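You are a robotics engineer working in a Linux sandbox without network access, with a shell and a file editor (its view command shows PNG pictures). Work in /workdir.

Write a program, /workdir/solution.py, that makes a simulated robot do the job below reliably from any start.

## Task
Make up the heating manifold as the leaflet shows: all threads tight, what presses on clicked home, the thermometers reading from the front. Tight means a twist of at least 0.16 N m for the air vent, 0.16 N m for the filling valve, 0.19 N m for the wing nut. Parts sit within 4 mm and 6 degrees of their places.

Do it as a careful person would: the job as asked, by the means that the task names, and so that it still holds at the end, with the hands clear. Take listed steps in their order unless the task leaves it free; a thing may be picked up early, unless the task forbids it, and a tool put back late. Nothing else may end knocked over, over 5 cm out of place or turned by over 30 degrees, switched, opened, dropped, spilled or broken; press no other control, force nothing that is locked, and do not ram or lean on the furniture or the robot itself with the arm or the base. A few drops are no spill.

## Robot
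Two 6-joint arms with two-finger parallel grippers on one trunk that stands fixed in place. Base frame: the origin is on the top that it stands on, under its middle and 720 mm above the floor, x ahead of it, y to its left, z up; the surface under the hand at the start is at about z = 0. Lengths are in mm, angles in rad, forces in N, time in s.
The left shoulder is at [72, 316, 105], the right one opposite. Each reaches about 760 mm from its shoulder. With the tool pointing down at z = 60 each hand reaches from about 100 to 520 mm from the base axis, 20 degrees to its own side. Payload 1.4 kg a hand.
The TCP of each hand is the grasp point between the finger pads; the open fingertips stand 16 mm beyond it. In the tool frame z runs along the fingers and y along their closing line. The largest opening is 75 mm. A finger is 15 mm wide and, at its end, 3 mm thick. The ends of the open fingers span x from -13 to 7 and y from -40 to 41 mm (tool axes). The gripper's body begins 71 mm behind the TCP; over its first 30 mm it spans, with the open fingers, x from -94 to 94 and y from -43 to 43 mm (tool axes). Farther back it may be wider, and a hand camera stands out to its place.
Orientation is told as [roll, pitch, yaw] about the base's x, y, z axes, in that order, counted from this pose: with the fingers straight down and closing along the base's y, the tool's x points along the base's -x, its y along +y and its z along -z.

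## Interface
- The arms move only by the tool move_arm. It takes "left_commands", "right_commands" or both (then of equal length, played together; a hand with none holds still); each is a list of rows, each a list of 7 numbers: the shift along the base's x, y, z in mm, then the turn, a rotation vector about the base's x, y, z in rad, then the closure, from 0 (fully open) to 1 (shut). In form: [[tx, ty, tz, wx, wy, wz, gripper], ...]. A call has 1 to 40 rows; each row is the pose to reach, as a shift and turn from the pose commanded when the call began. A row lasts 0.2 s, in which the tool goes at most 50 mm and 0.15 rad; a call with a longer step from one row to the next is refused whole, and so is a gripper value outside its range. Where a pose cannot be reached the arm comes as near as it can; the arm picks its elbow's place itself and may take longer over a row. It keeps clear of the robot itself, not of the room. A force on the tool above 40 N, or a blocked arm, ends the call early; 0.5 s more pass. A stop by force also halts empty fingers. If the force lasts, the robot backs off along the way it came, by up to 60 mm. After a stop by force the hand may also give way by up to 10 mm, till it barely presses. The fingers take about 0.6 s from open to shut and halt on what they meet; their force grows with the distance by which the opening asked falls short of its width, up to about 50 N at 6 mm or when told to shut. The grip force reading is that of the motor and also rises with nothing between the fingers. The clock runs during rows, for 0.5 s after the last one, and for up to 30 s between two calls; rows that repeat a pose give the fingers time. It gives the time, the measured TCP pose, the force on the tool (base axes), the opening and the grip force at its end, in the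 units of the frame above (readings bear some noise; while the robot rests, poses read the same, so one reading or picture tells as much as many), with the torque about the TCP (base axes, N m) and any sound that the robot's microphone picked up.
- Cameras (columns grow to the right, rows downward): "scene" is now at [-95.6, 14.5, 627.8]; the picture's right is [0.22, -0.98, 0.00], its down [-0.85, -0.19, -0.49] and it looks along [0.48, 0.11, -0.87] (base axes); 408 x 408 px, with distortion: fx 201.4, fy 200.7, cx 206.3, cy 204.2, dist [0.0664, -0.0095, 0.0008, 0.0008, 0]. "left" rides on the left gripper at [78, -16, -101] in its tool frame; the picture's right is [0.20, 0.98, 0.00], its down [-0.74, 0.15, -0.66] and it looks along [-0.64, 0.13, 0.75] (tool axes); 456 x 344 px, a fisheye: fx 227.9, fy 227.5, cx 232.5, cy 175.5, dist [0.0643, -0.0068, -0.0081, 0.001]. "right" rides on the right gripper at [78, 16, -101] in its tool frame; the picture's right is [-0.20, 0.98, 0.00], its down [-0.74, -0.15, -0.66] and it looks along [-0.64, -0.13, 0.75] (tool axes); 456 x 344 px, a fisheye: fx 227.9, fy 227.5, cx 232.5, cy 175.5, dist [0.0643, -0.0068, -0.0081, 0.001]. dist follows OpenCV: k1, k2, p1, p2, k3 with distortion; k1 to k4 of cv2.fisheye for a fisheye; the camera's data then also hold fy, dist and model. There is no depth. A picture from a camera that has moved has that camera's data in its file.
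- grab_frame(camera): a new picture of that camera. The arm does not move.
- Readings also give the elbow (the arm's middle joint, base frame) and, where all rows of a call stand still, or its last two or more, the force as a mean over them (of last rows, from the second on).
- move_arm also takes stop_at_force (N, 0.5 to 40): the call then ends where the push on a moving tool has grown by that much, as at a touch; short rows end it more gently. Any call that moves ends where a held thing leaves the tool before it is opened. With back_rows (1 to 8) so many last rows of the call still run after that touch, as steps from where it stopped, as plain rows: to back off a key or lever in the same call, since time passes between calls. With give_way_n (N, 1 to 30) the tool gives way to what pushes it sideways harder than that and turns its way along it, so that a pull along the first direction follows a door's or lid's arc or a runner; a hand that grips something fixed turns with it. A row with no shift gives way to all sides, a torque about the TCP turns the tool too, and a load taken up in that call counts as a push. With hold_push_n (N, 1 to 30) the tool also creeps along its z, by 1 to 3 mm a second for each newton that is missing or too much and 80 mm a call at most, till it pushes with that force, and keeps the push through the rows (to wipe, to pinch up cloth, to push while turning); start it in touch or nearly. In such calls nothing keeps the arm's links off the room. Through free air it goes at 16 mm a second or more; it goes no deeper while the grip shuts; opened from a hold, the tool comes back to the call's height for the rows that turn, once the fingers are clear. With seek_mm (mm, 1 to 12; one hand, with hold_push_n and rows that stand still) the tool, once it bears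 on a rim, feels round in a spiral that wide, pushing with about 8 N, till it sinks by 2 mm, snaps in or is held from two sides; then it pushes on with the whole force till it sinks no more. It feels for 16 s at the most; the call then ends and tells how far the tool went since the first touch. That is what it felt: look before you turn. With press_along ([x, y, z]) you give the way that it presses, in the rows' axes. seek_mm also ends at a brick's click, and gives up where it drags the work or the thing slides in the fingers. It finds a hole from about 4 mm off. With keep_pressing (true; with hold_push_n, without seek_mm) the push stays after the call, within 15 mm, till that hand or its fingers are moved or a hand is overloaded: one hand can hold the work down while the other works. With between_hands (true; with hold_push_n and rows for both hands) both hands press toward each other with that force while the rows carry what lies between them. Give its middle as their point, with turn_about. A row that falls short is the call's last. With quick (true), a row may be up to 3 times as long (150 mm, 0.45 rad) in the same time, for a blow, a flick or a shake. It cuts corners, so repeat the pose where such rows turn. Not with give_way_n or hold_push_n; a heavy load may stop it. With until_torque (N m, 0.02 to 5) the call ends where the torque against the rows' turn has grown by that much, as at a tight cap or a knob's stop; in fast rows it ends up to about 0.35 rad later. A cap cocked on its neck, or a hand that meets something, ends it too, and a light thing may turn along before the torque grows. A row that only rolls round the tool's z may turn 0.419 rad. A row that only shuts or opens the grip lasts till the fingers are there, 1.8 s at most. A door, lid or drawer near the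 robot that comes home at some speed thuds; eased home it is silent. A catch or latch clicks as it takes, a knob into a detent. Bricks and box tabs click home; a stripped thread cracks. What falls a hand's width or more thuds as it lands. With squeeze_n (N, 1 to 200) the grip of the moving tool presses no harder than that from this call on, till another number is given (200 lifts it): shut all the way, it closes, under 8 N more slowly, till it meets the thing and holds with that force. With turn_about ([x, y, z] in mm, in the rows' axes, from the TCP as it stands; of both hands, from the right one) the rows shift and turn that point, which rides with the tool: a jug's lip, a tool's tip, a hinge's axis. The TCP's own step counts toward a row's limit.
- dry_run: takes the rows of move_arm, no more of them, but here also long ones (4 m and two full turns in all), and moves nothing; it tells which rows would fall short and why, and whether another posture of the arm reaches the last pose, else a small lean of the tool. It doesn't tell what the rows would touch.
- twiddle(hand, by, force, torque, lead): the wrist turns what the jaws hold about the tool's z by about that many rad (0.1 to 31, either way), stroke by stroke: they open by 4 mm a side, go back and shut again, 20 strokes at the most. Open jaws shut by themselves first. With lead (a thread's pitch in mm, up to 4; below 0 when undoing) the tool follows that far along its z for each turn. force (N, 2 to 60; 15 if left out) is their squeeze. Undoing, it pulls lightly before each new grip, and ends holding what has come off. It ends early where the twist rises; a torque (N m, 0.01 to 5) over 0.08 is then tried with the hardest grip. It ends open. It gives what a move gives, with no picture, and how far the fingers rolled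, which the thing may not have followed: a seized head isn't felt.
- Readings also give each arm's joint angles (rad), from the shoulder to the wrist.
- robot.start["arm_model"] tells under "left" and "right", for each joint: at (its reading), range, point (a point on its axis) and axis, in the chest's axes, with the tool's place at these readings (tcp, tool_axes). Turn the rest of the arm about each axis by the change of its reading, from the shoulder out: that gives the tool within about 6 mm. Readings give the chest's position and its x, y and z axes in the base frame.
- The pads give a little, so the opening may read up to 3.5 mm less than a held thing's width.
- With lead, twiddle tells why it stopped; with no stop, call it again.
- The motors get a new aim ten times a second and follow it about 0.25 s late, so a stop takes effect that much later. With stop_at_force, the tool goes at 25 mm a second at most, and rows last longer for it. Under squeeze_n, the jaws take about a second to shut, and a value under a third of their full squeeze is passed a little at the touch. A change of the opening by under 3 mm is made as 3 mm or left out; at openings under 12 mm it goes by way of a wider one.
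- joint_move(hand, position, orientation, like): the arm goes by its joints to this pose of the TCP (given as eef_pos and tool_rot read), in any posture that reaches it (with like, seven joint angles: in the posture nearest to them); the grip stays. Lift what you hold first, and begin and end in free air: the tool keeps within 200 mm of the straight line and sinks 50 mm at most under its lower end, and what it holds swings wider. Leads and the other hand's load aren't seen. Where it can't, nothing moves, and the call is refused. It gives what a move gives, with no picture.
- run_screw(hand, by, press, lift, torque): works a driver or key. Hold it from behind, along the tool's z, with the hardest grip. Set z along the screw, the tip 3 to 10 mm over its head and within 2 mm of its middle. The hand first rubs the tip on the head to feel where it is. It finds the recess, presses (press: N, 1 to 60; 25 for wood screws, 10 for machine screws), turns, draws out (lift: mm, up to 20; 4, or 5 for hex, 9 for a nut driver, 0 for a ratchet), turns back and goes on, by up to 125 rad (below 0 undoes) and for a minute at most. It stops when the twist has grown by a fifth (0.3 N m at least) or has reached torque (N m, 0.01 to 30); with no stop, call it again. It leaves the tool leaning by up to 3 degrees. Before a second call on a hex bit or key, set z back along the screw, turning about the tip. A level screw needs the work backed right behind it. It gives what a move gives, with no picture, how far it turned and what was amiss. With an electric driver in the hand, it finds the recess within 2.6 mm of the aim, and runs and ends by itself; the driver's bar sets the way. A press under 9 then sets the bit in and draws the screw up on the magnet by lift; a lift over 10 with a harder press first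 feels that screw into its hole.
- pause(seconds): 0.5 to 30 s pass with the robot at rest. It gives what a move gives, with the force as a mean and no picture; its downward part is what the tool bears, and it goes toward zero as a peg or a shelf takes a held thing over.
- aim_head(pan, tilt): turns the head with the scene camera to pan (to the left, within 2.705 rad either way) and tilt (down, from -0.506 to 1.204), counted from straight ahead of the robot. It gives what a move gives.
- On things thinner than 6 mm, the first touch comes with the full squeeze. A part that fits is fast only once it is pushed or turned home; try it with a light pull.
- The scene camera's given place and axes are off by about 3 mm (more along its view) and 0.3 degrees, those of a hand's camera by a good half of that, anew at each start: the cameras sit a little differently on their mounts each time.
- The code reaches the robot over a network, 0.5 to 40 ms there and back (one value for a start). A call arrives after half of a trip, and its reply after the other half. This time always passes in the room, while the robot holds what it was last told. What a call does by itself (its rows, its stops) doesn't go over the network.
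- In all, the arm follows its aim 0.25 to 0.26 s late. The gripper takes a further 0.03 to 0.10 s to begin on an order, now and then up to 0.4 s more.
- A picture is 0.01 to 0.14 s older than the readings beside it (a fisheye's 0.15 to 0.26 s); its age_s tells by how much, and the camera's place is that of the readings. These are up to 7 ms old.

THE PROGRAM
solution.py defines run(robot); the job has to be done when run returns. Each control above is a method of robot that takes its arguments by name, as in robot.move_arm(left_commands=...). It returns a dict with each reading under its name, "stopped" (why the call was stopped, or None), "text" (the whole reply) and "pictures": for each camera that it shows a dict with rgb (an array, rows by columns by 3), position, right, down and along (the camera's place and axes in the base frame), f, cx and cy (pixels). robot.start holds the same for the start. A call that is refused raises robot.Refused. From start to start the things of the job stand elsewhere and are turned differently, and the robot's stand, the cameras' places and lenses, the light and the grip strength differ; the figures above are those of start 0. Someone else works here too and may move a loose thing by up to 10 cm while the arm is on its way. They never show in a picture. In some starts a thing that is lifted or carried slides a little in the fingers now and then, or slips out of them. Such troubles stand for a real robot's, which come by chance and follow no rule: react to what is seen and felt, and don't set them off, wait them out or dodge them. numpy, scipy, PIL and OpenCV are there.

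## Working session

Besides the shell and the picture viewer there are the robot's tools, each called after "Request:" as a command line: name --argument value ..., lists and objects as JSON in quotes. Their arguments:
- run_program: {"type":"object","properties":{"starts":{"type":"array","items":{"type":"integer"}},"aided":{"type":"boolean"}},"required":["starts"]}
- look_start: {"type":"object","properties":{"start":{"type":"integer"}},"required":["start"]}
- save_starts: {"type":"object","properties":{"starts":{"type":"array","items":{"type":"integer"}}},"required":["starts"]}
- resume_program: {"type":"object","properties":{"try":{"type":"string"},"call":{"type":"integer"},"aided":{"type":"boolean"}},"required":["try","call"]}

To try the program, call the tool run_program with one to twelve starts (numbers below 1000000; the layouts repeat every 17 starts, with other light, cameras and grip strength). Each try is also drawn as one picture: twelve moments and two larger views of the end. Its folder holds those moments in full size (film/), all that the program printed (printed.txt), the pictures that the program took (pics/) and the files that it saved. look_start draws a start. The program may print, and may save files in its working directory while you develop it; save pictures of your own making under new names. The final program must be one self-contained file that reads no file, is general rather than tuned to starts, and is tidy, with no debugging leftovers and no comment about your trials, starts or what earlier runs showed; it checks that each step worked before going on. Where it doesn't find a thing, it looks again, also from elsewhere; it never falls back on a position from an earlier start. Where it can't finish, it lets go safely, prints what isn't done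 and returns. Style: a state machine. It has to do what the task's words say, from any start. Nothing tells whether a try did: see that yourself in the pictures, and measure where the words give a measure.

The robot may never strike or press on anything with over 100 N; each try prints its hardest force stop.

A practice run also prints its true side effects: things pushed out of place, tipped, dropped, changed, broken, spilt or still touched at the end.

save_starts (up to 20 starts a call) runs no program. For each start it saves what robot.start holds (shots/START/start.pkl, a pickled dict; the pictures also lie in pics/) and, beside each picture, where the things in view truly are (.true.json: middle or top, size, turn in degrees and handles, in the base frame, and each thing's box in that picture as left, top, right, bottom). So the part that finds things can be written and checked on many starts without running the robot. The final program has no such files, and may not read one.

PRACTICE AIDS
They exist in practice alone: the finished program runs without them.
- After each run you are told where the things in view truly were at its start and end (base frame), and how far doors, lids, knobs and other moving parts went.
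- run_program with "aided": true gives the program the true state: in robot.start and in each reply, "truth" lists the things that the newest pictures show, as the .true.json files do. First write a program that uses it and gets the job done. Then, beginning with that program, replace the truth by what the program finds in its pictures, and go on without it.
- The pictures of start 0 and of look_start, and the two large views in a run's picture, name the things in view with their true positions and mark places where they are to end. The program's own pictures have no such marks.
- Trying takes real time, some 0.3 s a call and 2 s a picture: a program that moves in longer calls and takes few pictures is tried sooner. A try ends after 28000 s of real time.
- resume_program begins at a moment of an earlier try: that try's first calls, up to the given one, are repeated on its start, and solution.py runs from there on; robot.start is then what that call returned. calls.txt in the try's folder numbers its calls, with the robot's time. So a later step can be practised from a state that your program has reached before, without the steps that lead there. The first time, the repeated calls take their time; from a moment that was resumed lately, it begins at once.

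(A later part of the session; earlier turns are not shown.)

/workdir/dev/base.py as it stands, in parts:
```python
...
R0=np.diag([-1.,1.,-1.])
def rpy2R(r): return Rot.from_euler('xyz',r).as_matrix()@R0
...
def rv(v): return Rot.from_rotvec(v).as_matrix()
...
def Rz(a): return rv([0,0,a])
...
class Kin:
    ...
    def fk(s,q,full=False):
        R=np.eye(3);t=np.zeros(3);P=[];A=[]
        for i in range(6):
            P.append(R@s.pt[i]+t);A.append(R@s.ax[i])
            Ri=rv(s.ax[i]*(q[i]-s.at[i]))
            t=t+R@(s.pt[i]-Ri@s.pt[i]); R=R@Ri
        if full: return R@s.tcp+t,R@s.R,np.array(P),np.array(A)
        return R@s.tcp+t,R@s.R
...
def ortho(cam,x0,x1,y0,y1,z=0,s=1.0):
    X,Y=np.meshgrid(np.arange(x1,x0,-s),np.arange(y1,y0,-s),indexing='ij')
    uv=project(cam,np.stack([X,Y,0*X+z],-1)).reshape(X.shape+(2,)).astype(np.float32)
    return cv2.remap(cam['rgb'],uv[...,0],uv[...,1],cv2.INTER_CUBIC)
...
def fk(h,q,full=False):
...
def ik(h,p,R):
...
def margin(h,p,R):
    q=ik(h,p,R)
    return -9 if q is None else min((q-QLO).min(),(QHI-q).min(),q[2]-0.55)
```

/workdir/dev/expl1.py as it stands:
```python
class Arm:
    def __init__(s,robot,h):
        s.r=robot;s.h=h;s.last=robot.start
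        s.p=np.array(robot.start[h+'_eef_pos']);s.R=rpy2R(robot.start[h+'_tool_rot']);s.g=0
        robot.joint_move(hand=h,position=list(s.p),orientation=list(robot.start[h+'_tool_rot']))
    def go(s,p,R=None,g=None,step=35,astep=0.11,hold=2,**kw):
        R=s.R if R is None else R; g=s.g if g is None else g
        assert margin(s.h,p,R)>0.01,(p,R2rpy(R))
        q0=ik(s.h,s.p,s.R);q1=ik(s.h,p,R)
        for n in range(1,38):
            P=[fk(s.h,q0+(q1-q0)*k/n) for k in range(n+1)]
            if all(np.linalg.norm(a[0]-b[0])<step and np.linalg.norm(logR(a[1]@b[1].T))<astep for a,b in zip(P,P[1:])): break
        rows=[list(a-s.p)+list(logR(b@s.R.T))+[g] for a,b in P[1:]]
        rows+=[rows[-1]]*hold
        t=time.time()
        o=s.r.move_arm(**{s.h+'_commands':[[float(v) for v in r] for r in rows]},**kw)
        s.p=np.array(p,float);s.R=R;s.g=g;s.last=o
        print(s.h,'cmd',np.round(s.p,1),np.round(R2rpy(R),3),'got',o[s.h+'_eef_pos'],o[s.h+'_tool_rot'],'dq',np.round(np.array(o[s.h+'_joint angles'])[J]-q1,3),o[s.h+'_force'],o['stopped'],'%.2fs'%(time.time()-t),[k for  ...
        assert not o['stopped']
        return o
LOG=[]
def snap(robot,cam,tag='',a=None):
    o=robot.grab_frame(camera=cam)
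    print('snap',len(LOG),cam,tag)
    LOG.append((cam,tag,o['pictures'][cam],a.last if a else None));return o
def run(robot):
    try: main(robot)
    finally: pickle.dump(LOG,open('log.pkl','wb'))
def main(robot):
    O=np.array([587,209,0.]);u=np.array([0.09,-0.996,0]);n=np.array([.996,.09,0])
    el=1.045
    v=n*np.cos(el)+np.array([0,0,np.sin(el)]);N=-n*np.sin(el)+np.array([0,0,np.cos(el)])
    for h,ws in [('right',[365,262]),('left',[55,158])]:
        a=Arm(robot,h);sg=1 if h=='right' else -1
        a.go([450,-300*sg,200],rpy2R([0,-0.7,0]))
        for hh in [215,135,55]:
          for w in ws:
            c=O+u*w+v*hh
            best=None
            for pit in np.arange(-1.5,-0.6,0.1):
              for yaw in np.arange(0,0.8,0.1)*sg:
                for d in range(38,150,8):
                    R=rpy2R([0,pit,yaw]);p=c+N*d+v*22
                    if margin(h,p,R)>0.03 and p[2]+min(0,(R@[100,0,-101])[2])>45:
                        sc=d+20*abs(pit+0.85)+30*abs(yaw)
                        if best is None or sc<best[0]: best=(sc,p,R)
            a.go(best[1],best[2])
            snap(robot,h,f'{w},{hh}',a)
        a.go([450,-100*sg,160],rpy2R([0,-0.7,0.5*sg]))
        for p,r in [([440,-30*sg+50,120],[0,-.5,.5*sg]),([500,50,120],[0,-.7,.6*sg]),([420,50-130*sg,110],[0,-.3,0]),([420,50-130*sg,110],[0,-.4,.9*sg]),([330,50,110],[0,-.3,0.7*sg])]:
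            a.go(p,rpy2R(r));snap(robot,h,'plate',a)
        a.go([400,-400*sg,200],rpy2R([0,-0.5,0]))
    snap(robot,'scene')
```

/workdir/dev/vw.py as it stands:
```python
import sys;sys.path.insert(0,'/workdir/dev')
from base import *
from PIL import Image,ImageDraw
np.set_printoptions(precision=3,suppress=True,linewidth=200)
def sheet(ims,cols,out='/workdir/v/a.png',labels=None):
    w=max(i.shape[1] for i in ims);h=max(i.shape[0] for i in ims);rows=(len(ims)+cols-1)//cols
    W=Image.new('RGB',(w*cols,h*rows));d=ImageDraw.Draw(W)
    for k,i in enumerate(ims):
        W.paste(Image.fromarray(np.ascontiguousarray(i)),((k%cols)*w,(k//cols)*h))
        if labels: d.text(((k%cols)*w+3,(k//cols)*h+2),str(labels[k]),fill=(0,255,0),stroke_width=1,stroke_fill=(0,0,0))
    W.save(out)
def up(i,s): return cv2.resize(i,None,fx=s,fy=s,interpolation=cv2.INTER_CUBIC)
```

```bash
cd /workdir; mkdir -p src; cat > src/a_geom.py <<'EOF'
"""Assembles a four-circuit heating manifold with two arms.

The job is a state machine (class Job) that walks through the steps of the leaflet. Every step is
look -> plan -> pick -> fit -> check. Parts are found and measured by fitting their solid models to the
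pictures; moves are planned on an exact model of the arms and corrected with the hand cameras.
Lengths are in mm, angles in rad. A pose is a 4 x 4 matrix.
"""
import math
from math import cos, pi, sin

import cv2
import numpy as np

# ---------------------------------------------------------------------------------------------- poses

EX, EY, EZ = np.eye(3)


def unit(v):
    v = np.asarray(v, float)
    return v / (np.linalg.norm(v, axis=-1, keepdims=True) + 1e-12)


def length(v):
    return float(np.linalg.norm(v))


def wrap(a, period=2 * pi):
    return (a + period / 2) % period - period / 2


def rotation(w):
    return cv2.Rodrigues(np.asarray(w, float).reshape(3, 1))[0]


def rotation_vector(R):
    s = np.array([R[2, 1] - R[1, 2], R[0, 2] - R[2, 0], R[1, 0] - R[0, 1]]) / 2
    angle = math.atan2(length(s), (R[0, 0] + R[1, 1] + R[2, 2] - 1) / 2)
    if angle > 3.1:
        return cv2.Rodrigues(np.ascontiguousarray(R[:3, :3]))[0].ravel()
    return unit(s) * angle


def pose(p=(0, 0, 0), R=None):
    T = np.eye(4)
    T[:3, 3] = p
    if R is not None:
        T[:3, :3] = R
    return T


def shift(x=0.0, y=0.0, z=0.0):
    return pose((x, y, z))


def spin(axis, angle):
    return pose(R=rotation(np.asarray(axis, float) * angle))


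def inverse(T):
    R = np.swapaxes(T[..., :3, :3], -1, -2)
    out = np.zeros_like(T)
    out[..., :3, :3] = R
    out[..., :3, 3] = -(R @ T[..., :3, 3:])[..., 0]
    out[..., 3, 3] = 1
    return out


def apply(T, points):
    return np.asarray(points, float) @ np.swapaxes(T[..., :3, :3], -1, -2) + (
        T[:3, 3] if T.ndim == 2 else T[..., None, :3, 3])


def nudged(T, step):
    """T shifted by step[:3] and turned about its own origin by step[3:], both in the outer axes."""
    return pose(T[:3, 3] + step[:3], rotation(step[3:]) @ T[:3, :3])


def difference(A, B):
    """The step that nudges B into A."""
    return np.r_[A[:3, 3] - B[:3, 3], rotation_vector(A[:3, :3] @ B[:3, :3].T)]


def heading(v):
    return math.atan2(v[1], v[0])


def angle_between(a, b):
    return math.atan2(length(np.cross(a, b)), float(np.dot(a, b)))


def ramp(x, low, high):
    return np.clip((x - low) / (high - low), 0, 1)


EOF
cat > src/b_shape.py <<'EOF'
# --------------------------------------------------------------------------------------- solid models

WOOD, RED, BLUE, BRASS, WHITE, DARK, STEEL, GREY, HAND, ANY = range(10)
SIDES = 24


class Solid:
    """A convex piece of one colour, spanned by two rings of corners."""

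    def __init__(self, low, high, colour, round_=False, edges=True):
        self.low, self.high = np.array(low, float), np.array(high, float)
        self.colour, self.round, self.edges = colour, round_, edges

    def moved(self, T):
        return Solid(apply(T, self.low), apply(T, self.high), self.colour, self.round, self.edges)

    def planes(self):
        low, high = self.low, self.high
        low2, high2 = np.roll(low, -1, 0), np.roll(high, -1, 0)
        normal = unit(np.vstack([np.cross(high2 - low, high - low2),
                                 np.cross(low, low2).sum(0), np.cross(high, high2).sum(0)]))
        on = np.vstack([(low + low2 + high + high2) / 4, low.mean(0), high.mean(0)])
        normal *= np.sign((normal * (on - on.mean(0))).sum(1))[:, None]
        return normal, (normal * on).sum(1)


def box(x0, x1, y0, y1, z0, z1, colour, edges=True):
    ring = [(x0, y0), (x1, y0), (x1, y1), (x0, y1)]
    return Solid([(x, y, z0) for x, y in ring], [(x, y, z1) for x, y in ring], colour, edges=edges)


def barrel(r, z0, z1, colour, top=None, x=0.0, y=0.0, sides=SIDES, edges=True):
    a = 2 * pi * np.arange(sides) / sides
    grow = 1.005 if sides > 8 else 1.0
    rings = [np.c_[x + k * grow * np.cos(a), y + k * grow * np.sin(a), np.full(sides, z)]
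             for k, z in ((r, z0), (r if top is None else top, z1))]
    return Solid(*rings, colour, round_=sides > 8, edges=edges)


def moved(solids, T):
    return [s.moved(T) for s in solids]


class Shape:
    """A set of solids, prepared for ray casting, distance queries and edge fitting."""

    def __init__(self, solids, spacing=2.0):
        self.solids, self.spacing = solids, spacing
        self.colour = np.array([s.colour for s in solids], int)
        self.normal = np.zeros((len(solids), SIDES + 2, 3))
        self.offset = np.full((len(solids), SIDES + 2), 1e6)
        self.centre, self.radius = np.zeros((len(solids), 3)), np.zeros(len(solids))
        for i, s in enumerate(solids):
            normal, offset = s.planes()
            self.normal[i, :len(normal)], self.offset[i, :len(normal)] = normal, offset
            corners = np.vstack([s.low, s.high])
            self.centre[i] = corners.mean(0)
            self.radius[i] = np.linalg.norm(corners - self.centre[i], axis=1).max()
        self.corners = np.vstack([np.vstack([s.low, s.high]) for s in solids])
        self._edges = None

    def edges(self):
        """Points along all edges: place, direction, the two faces' normals and the solid's number."""
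        if self._edges is None:
            out = []
            for i, s in enumerate(self.solids):
                if not s.edges:
                    continue
                n, face = len(s.low), self.normal[i]
                k = np.arange(n)
                a = np.vstack([s.low, s.high, s.low])
                b = np.vstack([np.roll(s.low, -1, 0), np.roll(s.high, -1, 0), s.high])
                second = np.r_[np.full(n, n), np.full(n, n + 1), (k - 1) % n]
                count = np.maximum(1, np.round(np.linalg.norm(b - a, axis=1) / self.spacing)).astype(int)
                e = np.repeat(np.arange(3 * n), count)
                t = (np.arange(len(e)) - np.repeat(np.cumsum(count) - count, count) + 0.5) / count[e]
                out.append((a[e] + t[:, None] * (b - a)[e], unit(b - a)[e], face[e % n], face[second[e]],
                            np.full(len(e), i)))
            self._edges = [np.concatenate(column) for column in zip(*out)]
        return self._edges

    def cast(self, origin, rays):
        """Distance to, and number of, the first solid that each unit ray meets (inf and -1 for none)."""
        to = self.centre - origin
        ray, solid = np.nonzero((to * to).sum(1) - np.maximum(rays @ to.T, 0) ** 2 < self.radius ** 2)
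        depth, hit = np.full(len(rays), np.inf), np.full(len(rays), -1)
        if len(ray):
            rate = np.einsum('pfk,pk->pf', self.normal[solid], rays[ray]) + 1e-12
            t = (self.offset - self.normal @ origin)[solid] / rate
            enter, leave = np.where(rate < 0, t, -np.inf).max(1), np.where(rate > 0, t, np.inf).min(1)
            order = np.nonzero((enter < leave) & (enter > 0))[0]
            order = order[np.argsort(-enter[order])]
            depth[ray[order]], hit[ray[order]] = enter[order], solid[order]
        return depth, hit

    def distance(self, points, reach=30.0):
        """Signed distance of each point from the shape, near enough, and at most reach."""
        out = np.full(len(points), reach)
        near = np.nonzero(np.all((points > self.corners.min(0) - reach) & (points < self.corners.max(0) + reach), 1))[0]
        if len(near):
            p = points[near]
            square = (p * p).sum(1)[:, None] - 2 * p @ self.centre.T + (self.centre ** 2).sum(1)
            point, solid = np.nonzero(square < (self.radius + reach) ** 2)
            d = (np.einsum('pfk,pk->pf', self.normal[solid], p[point]) - self.offset[solid]).max(1)
            np.minimum.at(out, near[point], d)
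        return out


EOF
cat > src/d_vision.py <<'EOF'
# --------------------------------------------------------------------------------------------- vision


class Picture:
    """One camera picture with its lens model and, per pixel, how well it suits each colour."""

    def __init__(self, data):
        self.rgb = np.ascontiguousarray(data['rgb'], np.float32)
        self.fisheye = data.get('model') == 'fisheye'
        self.focal = np.array([data['f'], data.get('fy', data['f'])])
        self.middle = np.array([data['cx'], data['cy']])
        self.dist = np.r_[np.asarray(data.get('dist', []), float), np.zeros(5)]
        u, _, vt = np.linalg.svd(np.array([data['right'], data['down'], data['along']], float).T)
        self.pose = pose(data['position'], u @ vt)
        self.size = np.array(self.rgb.shape[1::-1])
        self.hand = None
        self.suits = self._colours()

    def _colours(self):
        r, g, b = np.log(cv2.GaussianBlur(self.rgb, (0, 0), 0.6) + 8).transpose(2, 0, 1)
        u, v, light = r - g, b - g, (r + g + b) / 3
        wood = (u > 0.07) & (u < 0.32) & (v < -0.06) & (v > -0.36) & (light > 4.4) & (r < 5.55)
        level = 5.0
        if wood.sum() > 1500:
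            u, v, level = u - np.median(u[wood]) + 0.17, v - np.median(v[wood]) - 0.17, np.median(light[wood])
        red = ramp(u + 0.35 * np.minimum(v, 0), 0.25, 0.45)
        blue = ramp(v - u, 0.35, 0.6)
        brass = ramp(-v, 0.33, 0.52) * (1 - red)
        plain = np.clip(1 - red - blue - brass, 0, 1)
        dark = ramp(level - light, 0.35, 0.7) * plain
        warm = ramp(u - v, 0.14, 0.27)
        white = (plain - dark) * (1 - warm)
        suits = np.zeros(self.rgb.shape[:2] + (ANY + 1,), np.float32)
        for colour, value in ((WOOD, (plain - dark) * warm), (RED, red), (BLUE, blue), (BRASS, brass), (WHITE, white),
                              (DARK, dark), (STEEL, white + dark), (GREY, white + dark), (HAND, dark)):
            suits[..., colour] = value
        return suits

    def pixels(self, p):
        """Pixels of points given in the camera's axes."""
        d, x, y, z = self.dist, p[..., 0], p[..., 1], p[..., 2]
        if self.fisheye:
            r = np.hypot(x, y) + 1e-9
            a = np.minimum(np.arctan2(r, z), 1.5)
            s = a * a
            k = a * (1 + s * (d[0] + s * (d[1] + s * (d[2] + s * d[3])))) / r
            x, y = x * k, y * k
        else:
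            z = np.maximum(z, 0.45 * np.hypot(x, y))
            x, y = x / z, y / z
            s = x * x + y * y
            k = 1 + s * (d[0] + s * (d[1] + s * d[4]))
            x, y = (x * k + 2 * d[2] * x * y + d[3] * (s + 2 * x * x), y * k + d[2] * (s + 2 * y * y) + 2 * d[3] * x * y)
        return np.stack([x, y], -1) * self.focal + self.middle

    def rays(self, uv):
        """Unit rays, in the camera's axes, through the given pixels."""
        goal = (np.asarray(uv, float) - self.middle) / self.focal
        guess = goal.copy()
        for _ in range(6):
            if self.fisheye:
                a = np.linalg.norm(guess, axis=-1, keepdims=True) + 1e-9
                ray = np.concatenate([guess * np.sin(a) / a, np.cos(a)], -1)
            else:
                ray = unit(np.concatenate([guess, np.ones_like(guess[..., :1])], -1))
            guess += 0.87 * (goal - (self.pixels(ray) - self.middle) / self.focal)
        return ray

    def inside(self, uv, rim=3):
        ok = np.all((uv > rim) & (uv < self.size - 1 - rim), -1)
        return ok & (np.linalg.norm(uv - self.size / 2, axis=-1) < 246 - rim) if self.fisheye else ok

    def suit(self, uv, colour):
        x, y = (np.clip(np.rint(uv[..., k]).astype(int), 0, self.size[k] - 1) for k in (0, 1))
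        return self.suits[y, x, colour]

    def colour_at(self, uv):
        grid = np.ascontiguousarray(uv, np.float32)
        return cv2.remap(self.rgb, grid[..., 0], grid[..., 1], cv2.INTER_LINEAR, borderMode=cv2.BORDER_REPLICATE)


def first_hit(bodies, rays):
    """Depth and colour of what each ray from the camera meets first; bodies are (shape, pose in the camera)."""
    depth, colour = np.full(len(rays), np.inf), np.full(len(rays), -1)
    for shape, T in bodies:
        d, solid = shape.cast(inverse(T)[:3, 3], rays @ T[:3, :3])
        nearer = d < depth
        depth[nearer], colour[nearer] = d[nearer], shape.colour[solid[nearer]]
    return depth, colour


def outline(picture, shape, T, others, ground):
    """The edge points of a shape at T (camera axes) that should show, with the colours inside and outside."""
    point, along, face_a, face_b, solid = shape.edges()
    sight = point - inverse(T)[:3, 3]
    a, b = (face_a * sight).sum(1), (face_b * sight).sum(1)
    index = np.nonzero(a * b < 0)[0]
    p = apply(T, point[index])
    uv = picture.pixels(p)
    tangent = picture.pixels(p + 0.2 * along[index] @ T[:3, :3].T) - uv
    normal = unit(tangent[:, ::-1] * (1, -1))
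    outward = unit(np.cross(p, along[index] @ T[:3, :3].T))
    outward *= np.sign((outward * ((face_a + face_b)[index] @ T[:3, :3].T)).sum(1))[:, None]
    normal *= np.sign((normal * (picture.pixels(p + 0.2 * outward) - uv)).sum(1))[:, None]
    reach = np.linalg.norm(p, axis=1)
    density = np.linalg.norm(tangent, axis=1) / 0.2 * shape.spacing
    keep = picture.inside(uv) & (density > 0.25)
    index, p, normal, outward, reach, density = (v[keep] for v in (index, p, normal, outward, reach, density))
    bodies, step = [(shape, T)] + others, outward * (reach / picture.focal[0])[:, None]
    depth, colour = first_hit(bodies, unit(np.concatenate([p - 0.3 * step, p + 0.6 * step, p - 2.2 * step, p + 2.2 * step])))
    depth, colour = depth.reshape(4, -1), colour.reshape(4, -1)
    own = shape.colour[solid[index]]
    colour[colour < 0] = ground
    keep = ((colour[0] == own) & (depth[0] > reach - 6) & (depth[1] > reach - 4) & (colour[1] != own)
            & (colour[2] == own) & (colour[3] == colour[1]) & (colour[1] != HAND))
    return index[keep], normal[keep], own[keep], colour[1][keep], np.minimum(density[keep] / 3, 1)


def find_edges(picture, uv, normal, inner, outer, span):
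    """Along each normal, the offset (pixels) and quality of the colour step that suits the two colours best."""
    offsets = np.arange(-span - 2, span + 2.1, 0.5)
    line = uv[:, None] + offsets[None, :, None] * normal[:, None]
    side = (normal[:, ::-1] * (1, -1))[:, None]
    rgb = (picture.colour_at(line - side) + picture.colour_at(line) + picture.colour_at(line + side)) / 3
    slope = np.linalg.norm(rgb[:, 4:] - rgb[:, :-4], axis=2) + np.linalg.norm(rgb[:, 3:-1] - rgb[:, 1:-3], axis=2)
    left, mid, right = slope[:, 1:-3], slope[:, 2:-2], slope[:, 3:-1]
    a, b = picture.suit(line, inner[:, None]), picture.suit(line, outer[:, None])
    evidence = np.clip(np.maximum(a[:, :-8] - a[:, 8:], b[:, 8:] - b[:, :-8]), 0, 1)
    evidence = (0.15 + evidence) * (0.3 + 0.7 * a[:, :-8]) / 1.15
    quality = (mid >= left) * (mid > right) * evidence * mid / (mid + 40)
    centres = offsets[4:-4]
    best = np.argmax(quality * np.exp(-0.5 * (centres / (0.7 * span)) ** 2), 1)
    rows = np.arange(len(uv))
    left, mid, right = left[rows, best], mid[rows, best], right[rows, best]
    fine = 0.25 * (right - left) / np.maximum(2 * mid - left - right, 1e-6)
    return centres[best] + np.clip(fine, -0.25, 0.25), quality[rows, best]


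class Fit:
    """A fitted pose, its covariance, and the share of the model's edges that were found on it."""

    def __init__(self, T, cov, support, count):
        self.pose, self.cov, self.support, self.count = T, cov, support, count


def fit_edges(picture, shape, T, prior, others=(), ground=WOOD, spans=(10, 6, 4, 2.5, 2), anchor=None, riders=()):
    """Fits the pose T (camera axes) of a shape to the picture's edges.

    prior is the information matrix of the step from anchor to the result. others stand still in the camera's
    axes and riders move with the shape; both only hide edges or lie behind them.
    """
    anchor = T if anchor is None else anchor
    fit = Fit(T, np.linalg.inv(prior), 0.0, 0)
    for span in spans:
        around = list(others) + [(s, T @ P) for s, P in riders]
        index, normal, inner, outer, density = outline(picture, shape, T, around, ground)
        if len(index) < 6:
            return Fit(T, fit.cov, 0.0, 0)
        point = shape.edges()[0][index]
        uv = picture.pixels(apply(T, point))
        offset, quality = find_edges(picture, uv, normal, inner, outer, span)
        found = uv + normal * offset[:, None]
        for scale in (0.6 * span, 0.4 * span, 0.25 * span, 0.25 * span):
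            p = apply(T, point)
            uv = picture.pixels(p)
            miss = ((found - uv) * normal).sum(1)
            rate = np.stack([((picture.pixels(p + 0.1 * e) - uv) * normal).sum(1) / 0.1 for e in np.eye(3)], 1)
            J = np.c_[rate, np.cross(p - T[:3, 3], rate)]
            weight = density * quality / (1 + (miss / scale) ** 2) ** 2 / max(0.5, 0.3 * span) ** 2
            cov = np.linalg.inv(J.T @ (J * weight[:, None]) + prior)
            T = nudged(T, cov @ (J.T @ (weight * miss) - prior @ difference(T, anchor)))
        good = (np.abs(miss) < 1.0) & (quality > 0.08)
        fit = Fit(T, cov, float(density @ good / density.sum()), float(density @ good))
        fit.edges = index, normal, found, quality * density, inner, outer
    return fit


def information(spread, R=np.eye(3)):
    """Information matrix of a pose whose six spreads are given in the axes R."""
    B = np.kron(np.eye(2), R)
    return B @ np.diag(1 / np.asarray(spread, float) ** 2) @ B.T


EOF
cat > dev/tk.py <<'EOF'
import sys,glob,pickle,time,json,os
sys.path.insert(0,'/workdir/dev')
from vw import sheet,up
import numpy as np
np.set_printoptions(precision=3,suppress=True,linewidth=220)
for _f in sorted(glob.glob('/workdir/src/*.py')): exec(compile(open(_f).read(),_f,'exec'))
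def overlay(pic,items,s=3,crop=None,flip=True,others=(),ground=WOOD,allv=False):
    im=up(pic.rgb.astype(np.uint8),s).copy();UV=[]
    for sh,T in items:
        oth=[x for x in items if x[0] is not sh or x[1] is not T]+list(others)
        if allv:
            point,along,fa,fb,solid=sh.edges();sg=point-inverse(T)[:3,3];idx=np.nonzero((fa*sg).sum(1)*(fb*sg).sum(1)<0)[0]
            p=apply(T,point[idx]);d,_=first_hit([(sh,T)]+oth,unit(p));idx=idx[d>np.linalg.norm(p,axis=1)-1.5]
        else: idx=outline(pic,sh,T,oth,ground)[0]
        uv=pic.pixels(apply(T,sh.edges()[0][idx]));UV.append(uv)
        for u,v in (uv+0.5)*s-0.5: cv2.circle(im,(int(round(u)),int(round(v))),1 if s>2 else 0,(0,255,0),-1)
    if crop is not None:
        if np.isscalar(crop):
            c=pic.pixels(apply(items[0][1],items[0][0].corners.mean(0)));crop=(c[0]-crop,c[1]-crop,c[0]+crop,c[1]+crop)
        x0,y0,x1,y1=[int(v) for v in crop];P=400
        im=cv2.copyMakeBorder(im,P*s,P*s,P*s,P*s,cv2.BORDER_CONSTANT)[(y0+P)*s:(y1+P)*s,(x0+P)*s:(x1+P)*s]
    return im[::-1,::-1] if flip and pic.fisheye else im
def bundle(make,P,free,views,iters=3,span=2.5,spacing=2.0,verbose=True,ground=WOOD,pstd=3.0):
    """views: list of dict(pic,T,prior,others,anchor)"""
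    P=dict(P);P0=dict(P)
    for it in range(iters):
        sh=Shape(make(P),spacing);E=sh.edges()
        D=[]
        for k in free:
            Q=dict(P);Q[k]+=1e-5;e=Shape(make(Q),spacing).edges()[0]
            if len(e)!=len(E[0]): Q[k]-=2e-5;e=Shape(make(Q),spacing).edges()[0];D.append((E[0]-e)/1e-5)
            else: D.append((e-E[0])/1e-5)
        D=np.array(D);n=len(free);H=np.eye(n)/pstd**2;g=np.array([P0[k]-P[k] for k in free])/pstd**2;res=[]
        for v in views:
            pic=v['pic'];sp=span if it==iters-1 or span<3 else span
            f=fit_edges(pic,sh,v['T'],v['prior'],v.get('others',()),v.get('ground',ground),spans=(sp,sp),anchor=v.get('anchor'));v['T']=T=f.pose;v['fit']=f
            if f.count<6: continue
            idx,normal,found,q,inner,outer=f.edges
            p=apply(T,E[0][idx]);uv=pic.pixels(p);miss=((found-uv)*normal).sum(1)
            rate=np.stack([((pic.pixels(p+0.1*e)-uv)*normal).sum(1)/0.1 for e in np.eye(3)],1)
            J=np.c_[rate,np.cross(p-T[:3,3],rate)];K=np.einsum('knj,nj->nk',D[:,idx],rate@T[:3,:3])
            w=q/(1+(miss/(0.4*sp))**2)**2/0.25
            A=np.linalg.inv(J.T@(J*w[:,None])+v['prior']);B=K.T@(J*w[:,None]);gj=J.T@(w*miss)-v['prior']@difference(T,v.get('anchor',T))
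            H+=K.T@(K*w[:,None])-B@A@B.T;g+=K.T@(w*miss)-B@A@gj;res.append(np.c_[miss,q,inner,outer])
        C=np.linalg.inv(H);d=C@g
        for k,x in zip(free,d): P[k]+=x
    res=np.vstack(res)
    if verbose:
        print(', '.join(f'{k}={P[k]:.2f}({s:.2f})' for k,s in zip(free,np.sqrt(np.diag(C)))))
        for a,b in sorted({(int(a),int(b)) for a,b in res[:,2:]}):
            m=res[(res[:,2]==a)&(res[:,3]==b)&(res[:,1]>0.1),0]
            if len(m)>30: print('  %d/%d n=%d med %.2f mad %.2f;'%(a,b,len(m),np.median(m),1.48*np.median(np.abs(m-np.median(m)))),end='')
        print()
    return P
EOF
cat > dev/t1.py <<'EOF'
from tk import *
L=pickle.load(open('/workdir/runs/004_start0/log.pkl','rb'))
def flat(P):
    return [box(P['x0'],P['x1'],-P['w'],P['w'],0,P['t'],WHITE),box(30,80,-100,100,P['t'],P['t']+.1,RED),box(-80,-30,-100,100,P['t'],P['t']+.1,BLUE)]
def plate(P):
    t=P['t'];S=flat(P)
    for y in (-P['ry'],P['ry']):
        S.append(box(-P['rl'],P['rl'],y-P['rw'],y+P['rw'],t,P['rh'],DARK))
        for x in (-55,55):
            for s in (-1,1):
                a,b,c=x+s*P['li'],x+s*P['lo'],x+s*P['lc']
                S.append(box(min(a,b),max(a,b),y-P['rw'],y+P['rw'],P['rh'],P['lh'],DARK))
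        S.append(barrel(P['sr'],P['rh'],P['sh'],STEEL,y=y))
    fx,a,b,w,h=P['fx'],P['fa'],P['fb'],P['fw'],P['fh']
    S+=[box(fx-a-w,fx-a,-b-w,b+w,t,h,DARK),box(fx+a,fx+a+w,-b-w,b+w,t,h,DARK),box(fx-a,fx+a,-b-w,-b,t,h,DARK),box(fx-a,fx+a,b,b+w,t,h,DARK)]
    return S
P=dict(x0=-90,x1=145,w=150,t=3,ry=120,rl=82,rw=10,rh=20,li=17,lo=23,lc=19,lh=38,sr=4,sh=85,fx=115,fa=23,fb=56,fw=3,fh=11)
if __name__=='__main__':
  sh=Shape(plate(P),3);fl=Shape(flat(P),3);ims=[];V=[]
  for i in [6,7,8,9,10,17,18,19,20,21]:
    pic=Picture(L[i][2]);C=inverse(pic.pose);T0=C@shift(402.5,50,0)
    best=None;t=time.time()
    for k in range(12):
        d=np.random.randn(6)*[2,2,2,.04,.04,.04]*(k>0)
        T=pose(d[:3],rotation(d[3:]))@T0
        f=fit_edges(pic,fl,T,information([20]*3+[.1]*3),spans=(20,14,10,6,4,2.5,2))
        if best is None or f.count>best.count: best=f
    f=best
    print(i,f.support,f.count,difference(shift(402.5,50,0)@inverse(f.pose),pic.pose),time.time()-t)
    V.append(dict(pic=pic,T=f.pose,prior=information([20]*3+[.1]*3)))
    if i in (8,9,10,20): ims.append(overlay(pic,[(sh,f.pose)],3,crop=(60,0,400,230),allv=True))
  sheet(ims,2);pickle.dump([v['T'] for v in V],open('/workdir/v/T.pkl','wb'))
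EOF
cd dev; python3 t1.py
```

```text
6 0.7572175334038487 260.170549947366 [ 0.533  0.3   -4.38  -0.031  0.002  0.003] 0.4112710952758789
7 0.6653674545294203 147.18529695320478 [-1.791  0.171 -5.439 -0.037  0.002 -0.   ] 0.28362250328063965
8 0.8731782538556743 276.88364587881733 [ 0.543  0.147 -5.435 -0.02   0.004  0.016] 0.4207456111907959
9 0.7583559558119398 322.22840178287237 [-0.192 -0.584 -2.212 -0.026  0.013  0.   ] 0.6524226665496826
10 0.819457748855099 418.0551800358117 [ 2.134 -0.805 -3.388 -0.036  0.004  0.006] 0.6697471141815186
17 0.7622055415629081 262.7140346150055 [ 1.062  2.655 -1.922  0.023  0.037  0.033] 0.4442100524902344
18 0.6889897988772634 167.1413802202619 [-1.465  1.456 -3.999  0.019  0.039  0.032] 0.3143749237060547
19 0.837424199532555 244.4594499819712 [ 1.484 -1.004 -0.708  0.012  0.036  0.027] 0.4098837375640869
20 0.7232438610792558 305.00357335385854 [ 0.069  2.434 -0.313  0.015  0.049  0.034] 0.6415493488311768
21 0.8753573570906307 466.31369705313176 [ 3.809  4.358 -0.831  0.037  0.037  0.025] 0.686208963394165
```

View /workdir/v/a.png

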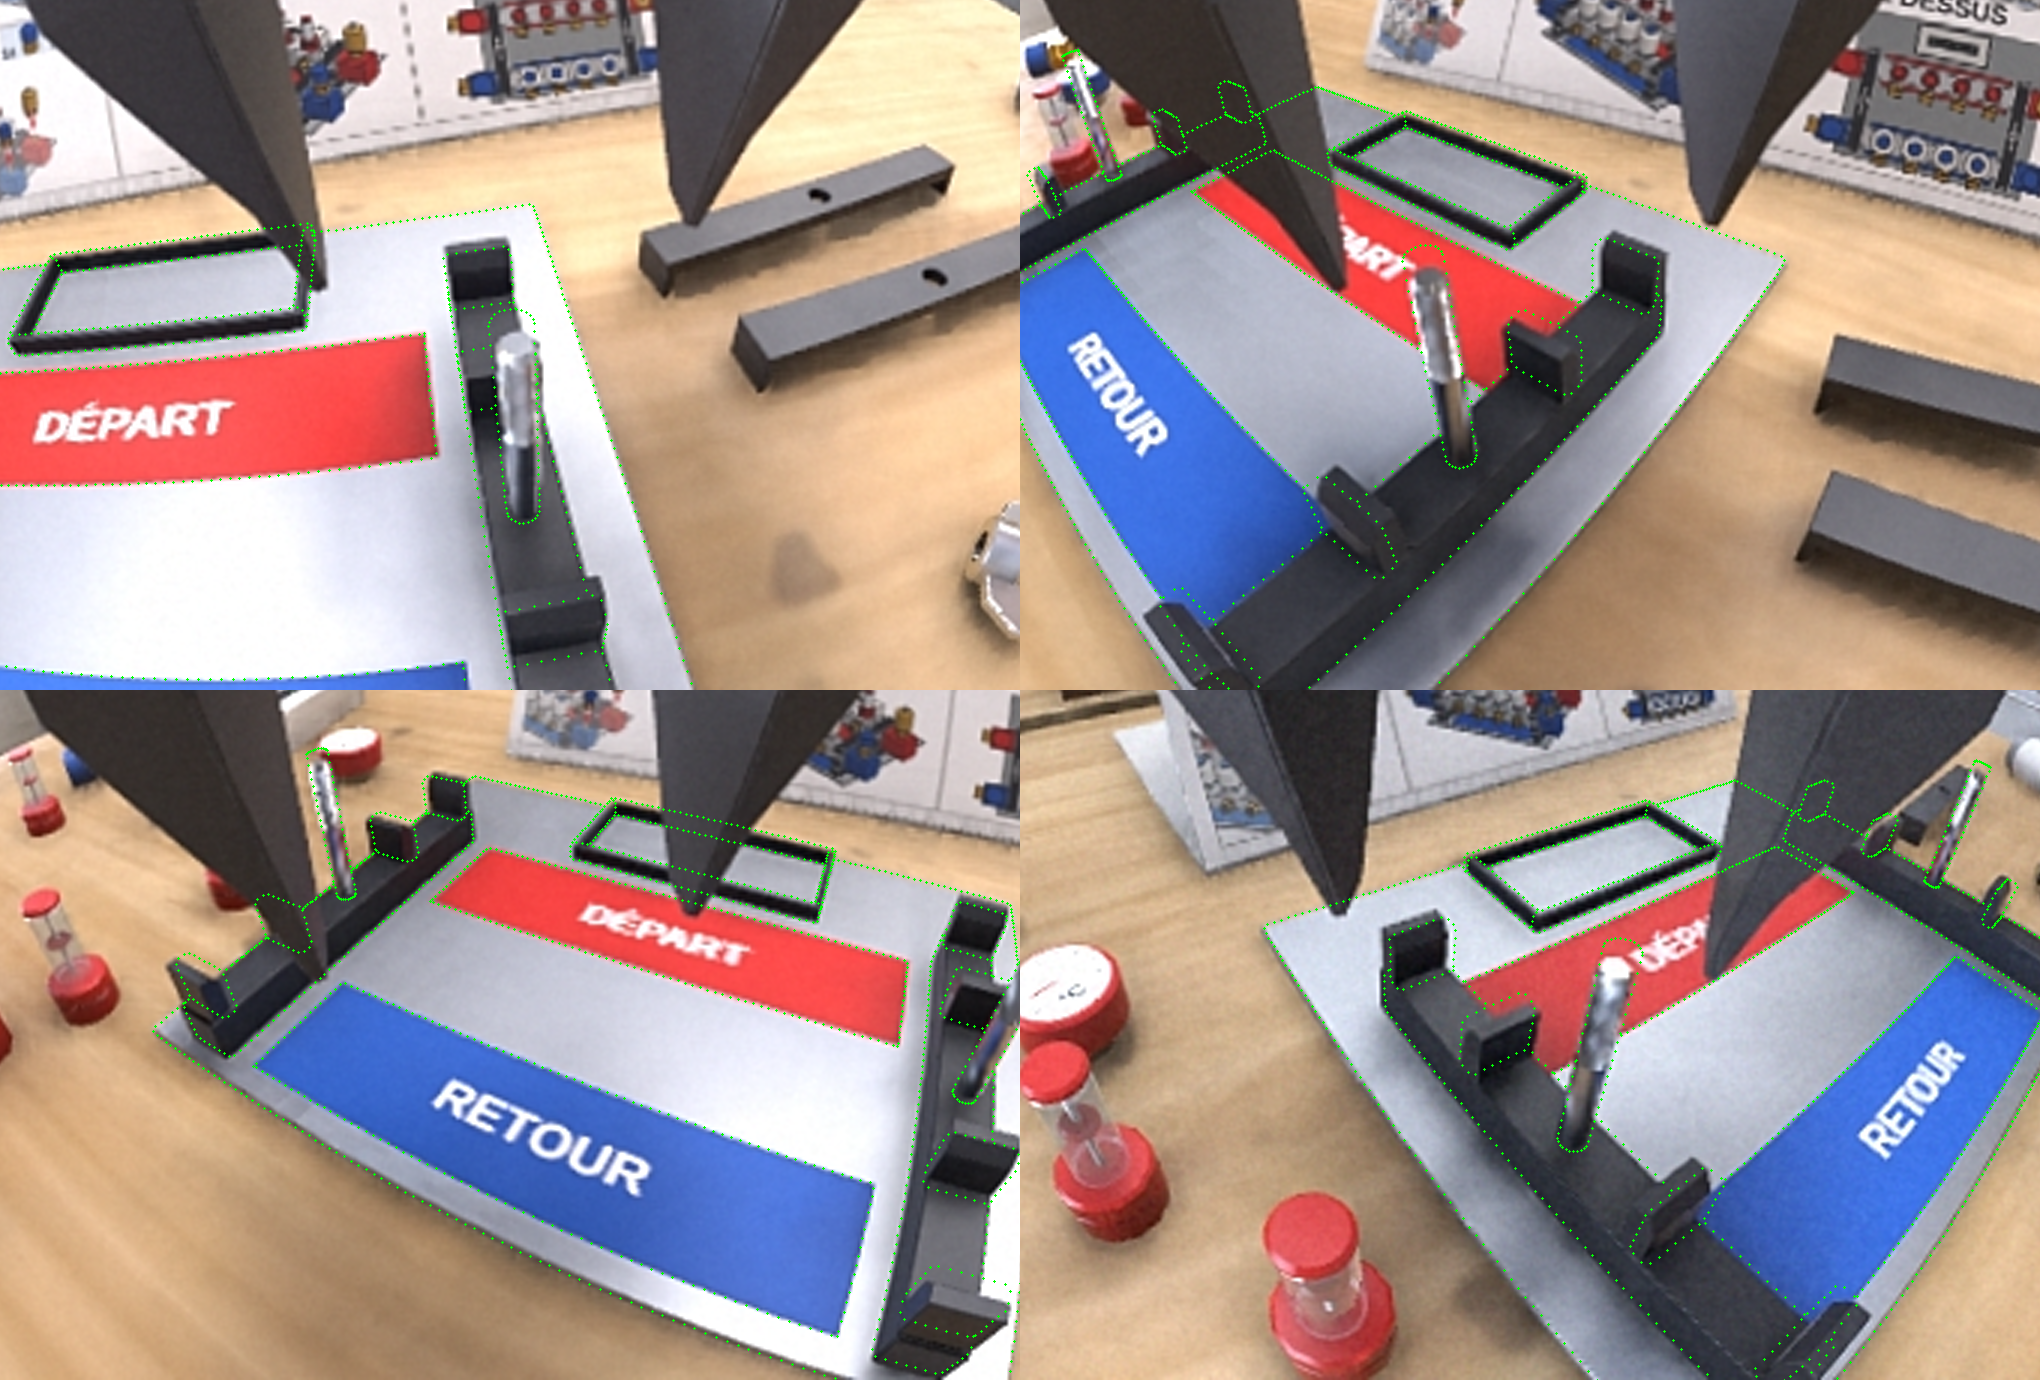

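```bash
cd /workdir; python3 - <<'EOF'
s=open('dev/expl1.py').read()
head=s[:s.index('def main')]
head=head.replace("        print(s.h,'cmd'","        MOV.append((s.h,q1,o,time.time()-t))\n        if 0: print(s.h,'cmd'").replace("LOG=[]","LOG=[];MOV=[]").replace("    print('snap',len(LOG),cam,tag)\n","").replace("pickle.dump(LOG,open('log.pkl','wb'))","pickle.dump(LOG,open('log.pkl','wb'));pickle.dump(MOV,open('mov.pkl','wb'));print('real',time.time()-t0,t0)").replace("    try: main","    t0=time.time()\n    try: main")
open('dev/exhead.py','w').write(head)
EOF
cat > dev/expl2.py <<'EOF'
def main(robot):
    cam=robot.start['pictures']['scene']
    o=ortho(cam,300,520,-350,350,3,2).astype(int);m=(o[...,2]-o[...,0]>70)
    n,lab,st,ce=cv2.connectedComponentsWithStats(m.astype(np.uint8));k=1+np.argmax(st[1:,4]);yc=350-2*(st[k,0]+st[k,2]/2)
    LOG.append(('scene','yc',cam,yc))
    rng=np.random.default_rng(1)
    A={h:Arm(robot,h) for h in ['right','left']}
    for h in A:
        sg=1 if h=='right' else -1
        A[h].go([400,-420*sg,200],rpy2R([0,-0.5,0]))
    for h in A:
        a=A[h];sg=1 if h=='right' else -1;n=0
        a.go([400,-250*sg,200],rpy2R([0,-0.5,0]))
        while n<26:
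            p=np.array([rng.uniform(280,500),yc+rng.uniform(-200,200),rng.uniform(135,200)])
            R=rv([*rng.uniform(-.7,.7,2),0])@Rz(rng.uniform(-1.9,1.9))@R0
            if margin(h,p,R)<0.06 or p[1]*sg>140: continue
            c=p+R@[78,16*sg,-101];d=np.array([402,yc,0])-c;d=R.T@d/np.linalg.norm(d)
            if d@[-0.42,0,0.9]<0.9: continue
            if min((p+R@v)[2] for v in [[110,0,-100],[-94,0,-71],[0,80,-71],[0,-80,-71]])<125: continue
            q0=ik(h,a.p,a.R);q1=ik(h,p,R)
            if min(fk(h,q0+(q1-q0)*t)[0][2] for t in np.linspace(0,1,9))<125: continue
            if max(fk(h,q0+(q1-q0)*t)[0][0] for t in np.linspace(0,1,9))>530: continue
            a.go(p,R,g=(n%3)/2);a.go(p,R,hold=0);snap(robot,h,'cal',a);n+=1
        a.go([420,yc-sg*60,170],rpy2R([0,-0.6,0.4*sg]),g=0)
        q=ik(h,a.p,a.R)
        if h=='right' and abs(yc-50)<20:
          for j in range(6):
            for d in [.01,.01,.01,.01,.01,.01,.01,-.01,-.01,-.01,-.01,-.01,-.01,-.01,-.01,-.01,.02]:
                q[j]+=d*(0.5 if j==0 else 1)*(-1 if j in (1,2) else 1);a.go(*fk(h,q),hold=1);snap(robot,h,f'step{j}',a)
        a.go([400,-250*sg,200],rpy2R([0,-0.5,0]))
        a.go([400,-420*sg,200],rpy2R([0,-0.5,0]))
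EOF
cat dev/base.py dev/exhead.py dev/expl2.py > solution.py
```

```text
(no output)
```

Request:
run_program --starts '[0,2,3]'

```text
start 0: the program ran to its end; ended at 346 s after 372 calls; force stops 0; side effects: none; picture: runs/005_start0/film.png
truly, at the start (base frame, mm): red-ended bar middle [202.0, 432.0, 26.0], turned -78.0 degrees; blue-ended bar middle [109.0, 13.0, 26.0], turned -93.0 degrees; clamp middle [449.0, -227.0, 9.0], turned 5.0 degrees; clamp middle [505.0, -210.0, 9.0], turned -170.0 degrees; control unit middle [576.0, 375.0, 17.0], turned -169.0 degrees; wing nut middle [279.0, -251.0, 9.0], turned 54.0 degrees; wing nut middle [351.0, -192.0, 9.0], turned -136.0 degrees; flow meter middle [394.0, 242.0, 28.0], turned -68.0 degrees; flow meter middle [304.0, 242.0, 28.0], turned -82.0 degrees; flow meter middle [455.0, 278.0, 28.0], turned -86.0 degrees; flow meter middle [380.0, 436.0, 28.0], turned -64.0 degrees; actuator middle [224.0, -174.0, 20.0], turned 118.0 degrees; actuator middle [557.0, -421.0, 20.0], turned -146.0 degrees; actuator middle [324.0, -416.0, 20.0], turned 114.0 degrees; actuator middle [420.0, -413.0, 20.0], turned 158.0 degrees; red thermometer middle [521.0, 276.0, 13.0], turned -65.0 degrees
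truly, at the end (base frame, mm): red-ended bar middle [202.0, 432.0, 26.0], turned -78.0 degrees; blue-ended bar middle [109.0, 13.0, 26.0], turned -93.0 degrees; clamp middle [449.0, -227.0, 9.0], turned 5.0 degrees; clamp middle [505.0, -210.0, 9.0], turned -170.0 degrees; control unit middle [576.0, 375.0, 17.0], turned -169.0 degrees; wing nut middle [279.0, -251.0, 9.0], turned 54.0 degrees; wing nut middle [351.0, -192.0, 9.0], turned -136.0 degrees; flow meter middle [394.0, 242.0, 28.0], turned -68.0 degrees; flow meter middle [304.0, 242.0, 28.0], turned -82.0 degrees; flow meter middle [455.0, 278.0, 28.0], turned -86.0 degrees; flow meter middle [380.0, 436.0, 28.0], turned -64.0 degrees; actuator middle [224.0, -174.0, 20.0], turned 118.0 degrees; actuator middle [557.0, -421.0, 20.0], turned -146.0 degrees; actuator middle [324.0, -416.0, 20.0], turned 114.0 degrees; actuator middle [420.0, -413.0, 20.0], turned 158.0 degrees; red thermometer middle [521.0, 276.0, 13.0], turned -65.0 degrees
real 353.46221899986267 1798797307.530514

start 2: the program ran to its end; ended at 241 s after 168 calls; force stops 0; side effects: none; picture: runs/005_start2/film.png
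truly, at the start (base frame, mm): red-ended bar middle [213.0, 182.0, 26.0], turned -90.0 degrees; blue-ended bar middle [178.0, -228.0, 26.0], turned 90.0 degrees; clamp middle [495.0, -423.0, 9.0], turned -93.0 degrees; clamp middle [239.0, -525.0, 9.0], turned 97.0 degrees; control unit middle [523.0, 273.0, 17.0], turned 165.0 degrees; wing nut middle [432.0, -369.0, 9.0], turned -11.0 degrees; wing nut middle [301.0, -413.0, 9.0], turned -28.0 degrees; flow meter middle [419.0, 183.0, 28.0], turned -86.0 degrees; flow meter middle [357.0, 187.0, 28.0], turned -102.0 degrees; flow meter middle [326.0, 282.0, 28.0], turned -120.0 degrees; flow meter middle [403.0, 361.0, 28.0], turned -79.0 degrees; actuator middle [480.0, -486.0, 20.0], turned 157.0 degrees; actuator middle [300.0, -266.0, 20.0], turned -108.0 degrees; actuator middle [424.0, -269.0, 20.0], turned -122.0 degrees; actuator middle [561.0, -513.0, 20.0], turned 169.0 degrees; red thermometer middle [477.0, 152.0, 13.0], turned -78.0 degrees
truly, at the end (base frame, mm): red-ended bar middle [213.0, 182.0, 26.0], turned -90.0 degrees; blue-ended bar middle [178.0, -228.0, 26.0], turned 90.0 degrees; clamp middle [495.0, -423.0, 9.0], turned -93.0 degrees; clamp middle [239.0, -525.0, 9.0], turned 97.0 degrees; control unit middle [523.0, 273.0, 17.0], turned 165.0 degrees; wing nut middle [432.0, -369.0, 9.0], turned -11.0 degrees; wing nut middle [301.0, -413.0, 9.0], turned -28.0 degrees; flow meter middle [419.0, 183.0, 28.0], turned -86.0 degrees; flow meter middle [357.0, 187.0, 28.0], turned -102.0 degrees; flow meter middle [326.0, 282.0, 28.0], turned -120.0 degrees; flow meter middle [403.0, 361.0, 28.0], turned -79.0 degrees; actuator middle [480.0, -486.0, 20.0], turned 157.0 degrees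; actuator middle [300.0, -266.0, 20.0], turned -108.0 degrees; actuator middle [424.0, -269.0, 20.0], turned -122.0 degrees; actuator middle [561.0, -513.0, 20.0], turned 169.0 degrees; red thermometer middle [477.0, 152.0, 13.0], turned -78.0 degrees
real 200.26720762252808 1798797307.6423447

start 3: the program ran to its end; ended at 239 s after 168 calls; force stops 0; side effects: none; picture: runs/005_start3/film.png
truly, at the start (base frame, mm): red-ended bar middle [204.0, 232.0, 26.0], turned -100.0 degrees; blue-ended bar middle [156.0, -184.0, 26.0], turned -91.0 degrees; clamp middle [588.0, -498.0, 9.0], turned 87.0 degrees; clamp middle [470.0, -274.0, 9.0], turned 1.0 degrees; control unit middle [453.0, 379.0, 17.0], turned -9.0 degrees; wing nut middle [409.0, -220.0, 9.0], turned 142.0 degrees; wing nut middle [360.0, -403.0, 9.0], turned 37.0 degrees; flow meter middle [429.0, 289.0, 28.0], turned -122.0 degrees; flow meter middle [301.0, 193.0, 28.0], turned -113.0 degrees; flow meter middle [331.0, 309.0, 28.0], turned -82.0 degrees; flow meter middle [335.0, 382.0, 12.0], turned -3.0 degrees; actuator middle [287.0, -280.0, 20.0], turned -81.0 degrees; actuator middle [379.0, -508.0, 20.0], turned 139.0 degrees; actuator middle [406.0, -318.0, 20.0], turned 47.0 degrees; actuator middle [528.0, -388.0, 20.0], turned 155.0 degrees; red thermometer middle [529.0, 201.0, 13.0], turned -125.0 degrees
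truly, at the end (base frame, mm): red-ended bar middle [204.0, 232.0, 26.0], turned -100.0 degrees; blue-ended bar middle [156.0, -184.0, 26.0], turned -91.0 degrees; clamp middle [588.0, -498.0, 9.0], turned 87.0 degrees; clamp middle [470.0, -274.0, 9.0], turned 1.0 degrees; control unit middle [453.0, 379.0, 17.0], turned -9.0 degrees; wing nut middle [409.0, -220.0, 9.0], turned 142.0 degrees; wing nut middle [360.0, -403.0, 9.0], turned 37.0 degrees; flow meter middle [429.0, 289.0, 28.0], turned -122.0 degrees; flow meter middle [301.0, 193.0, 28.0], turned -113.0 degrees; flow meter middle [331.0, 309.0, 28.0], turned -82.0 degrees; flow meter middle [335.0, 382.0, 12.0], turned -3.0 degrees; actuator middle [287.0, -280.0, 20.0], turned -81.0 degrees; actuator middle [379.0, -508.0, 20.0], turned 139.0 degrees; actuator middle [406.0, -318.0, 20.0], turned 47.0 degrees; actuator middle [528.0, -388.0, 20.0], turned 155.0 degrees; red thermometer middle [529.0, 201.0, 13.0], turned -125.0 degrees
real 206.09345626831055 1798797307.6876063
```

```bash
ls /workdir/runs
```

```text
002_start4
003_start0
004_start0
005_start0
005_start2
005_start3
```

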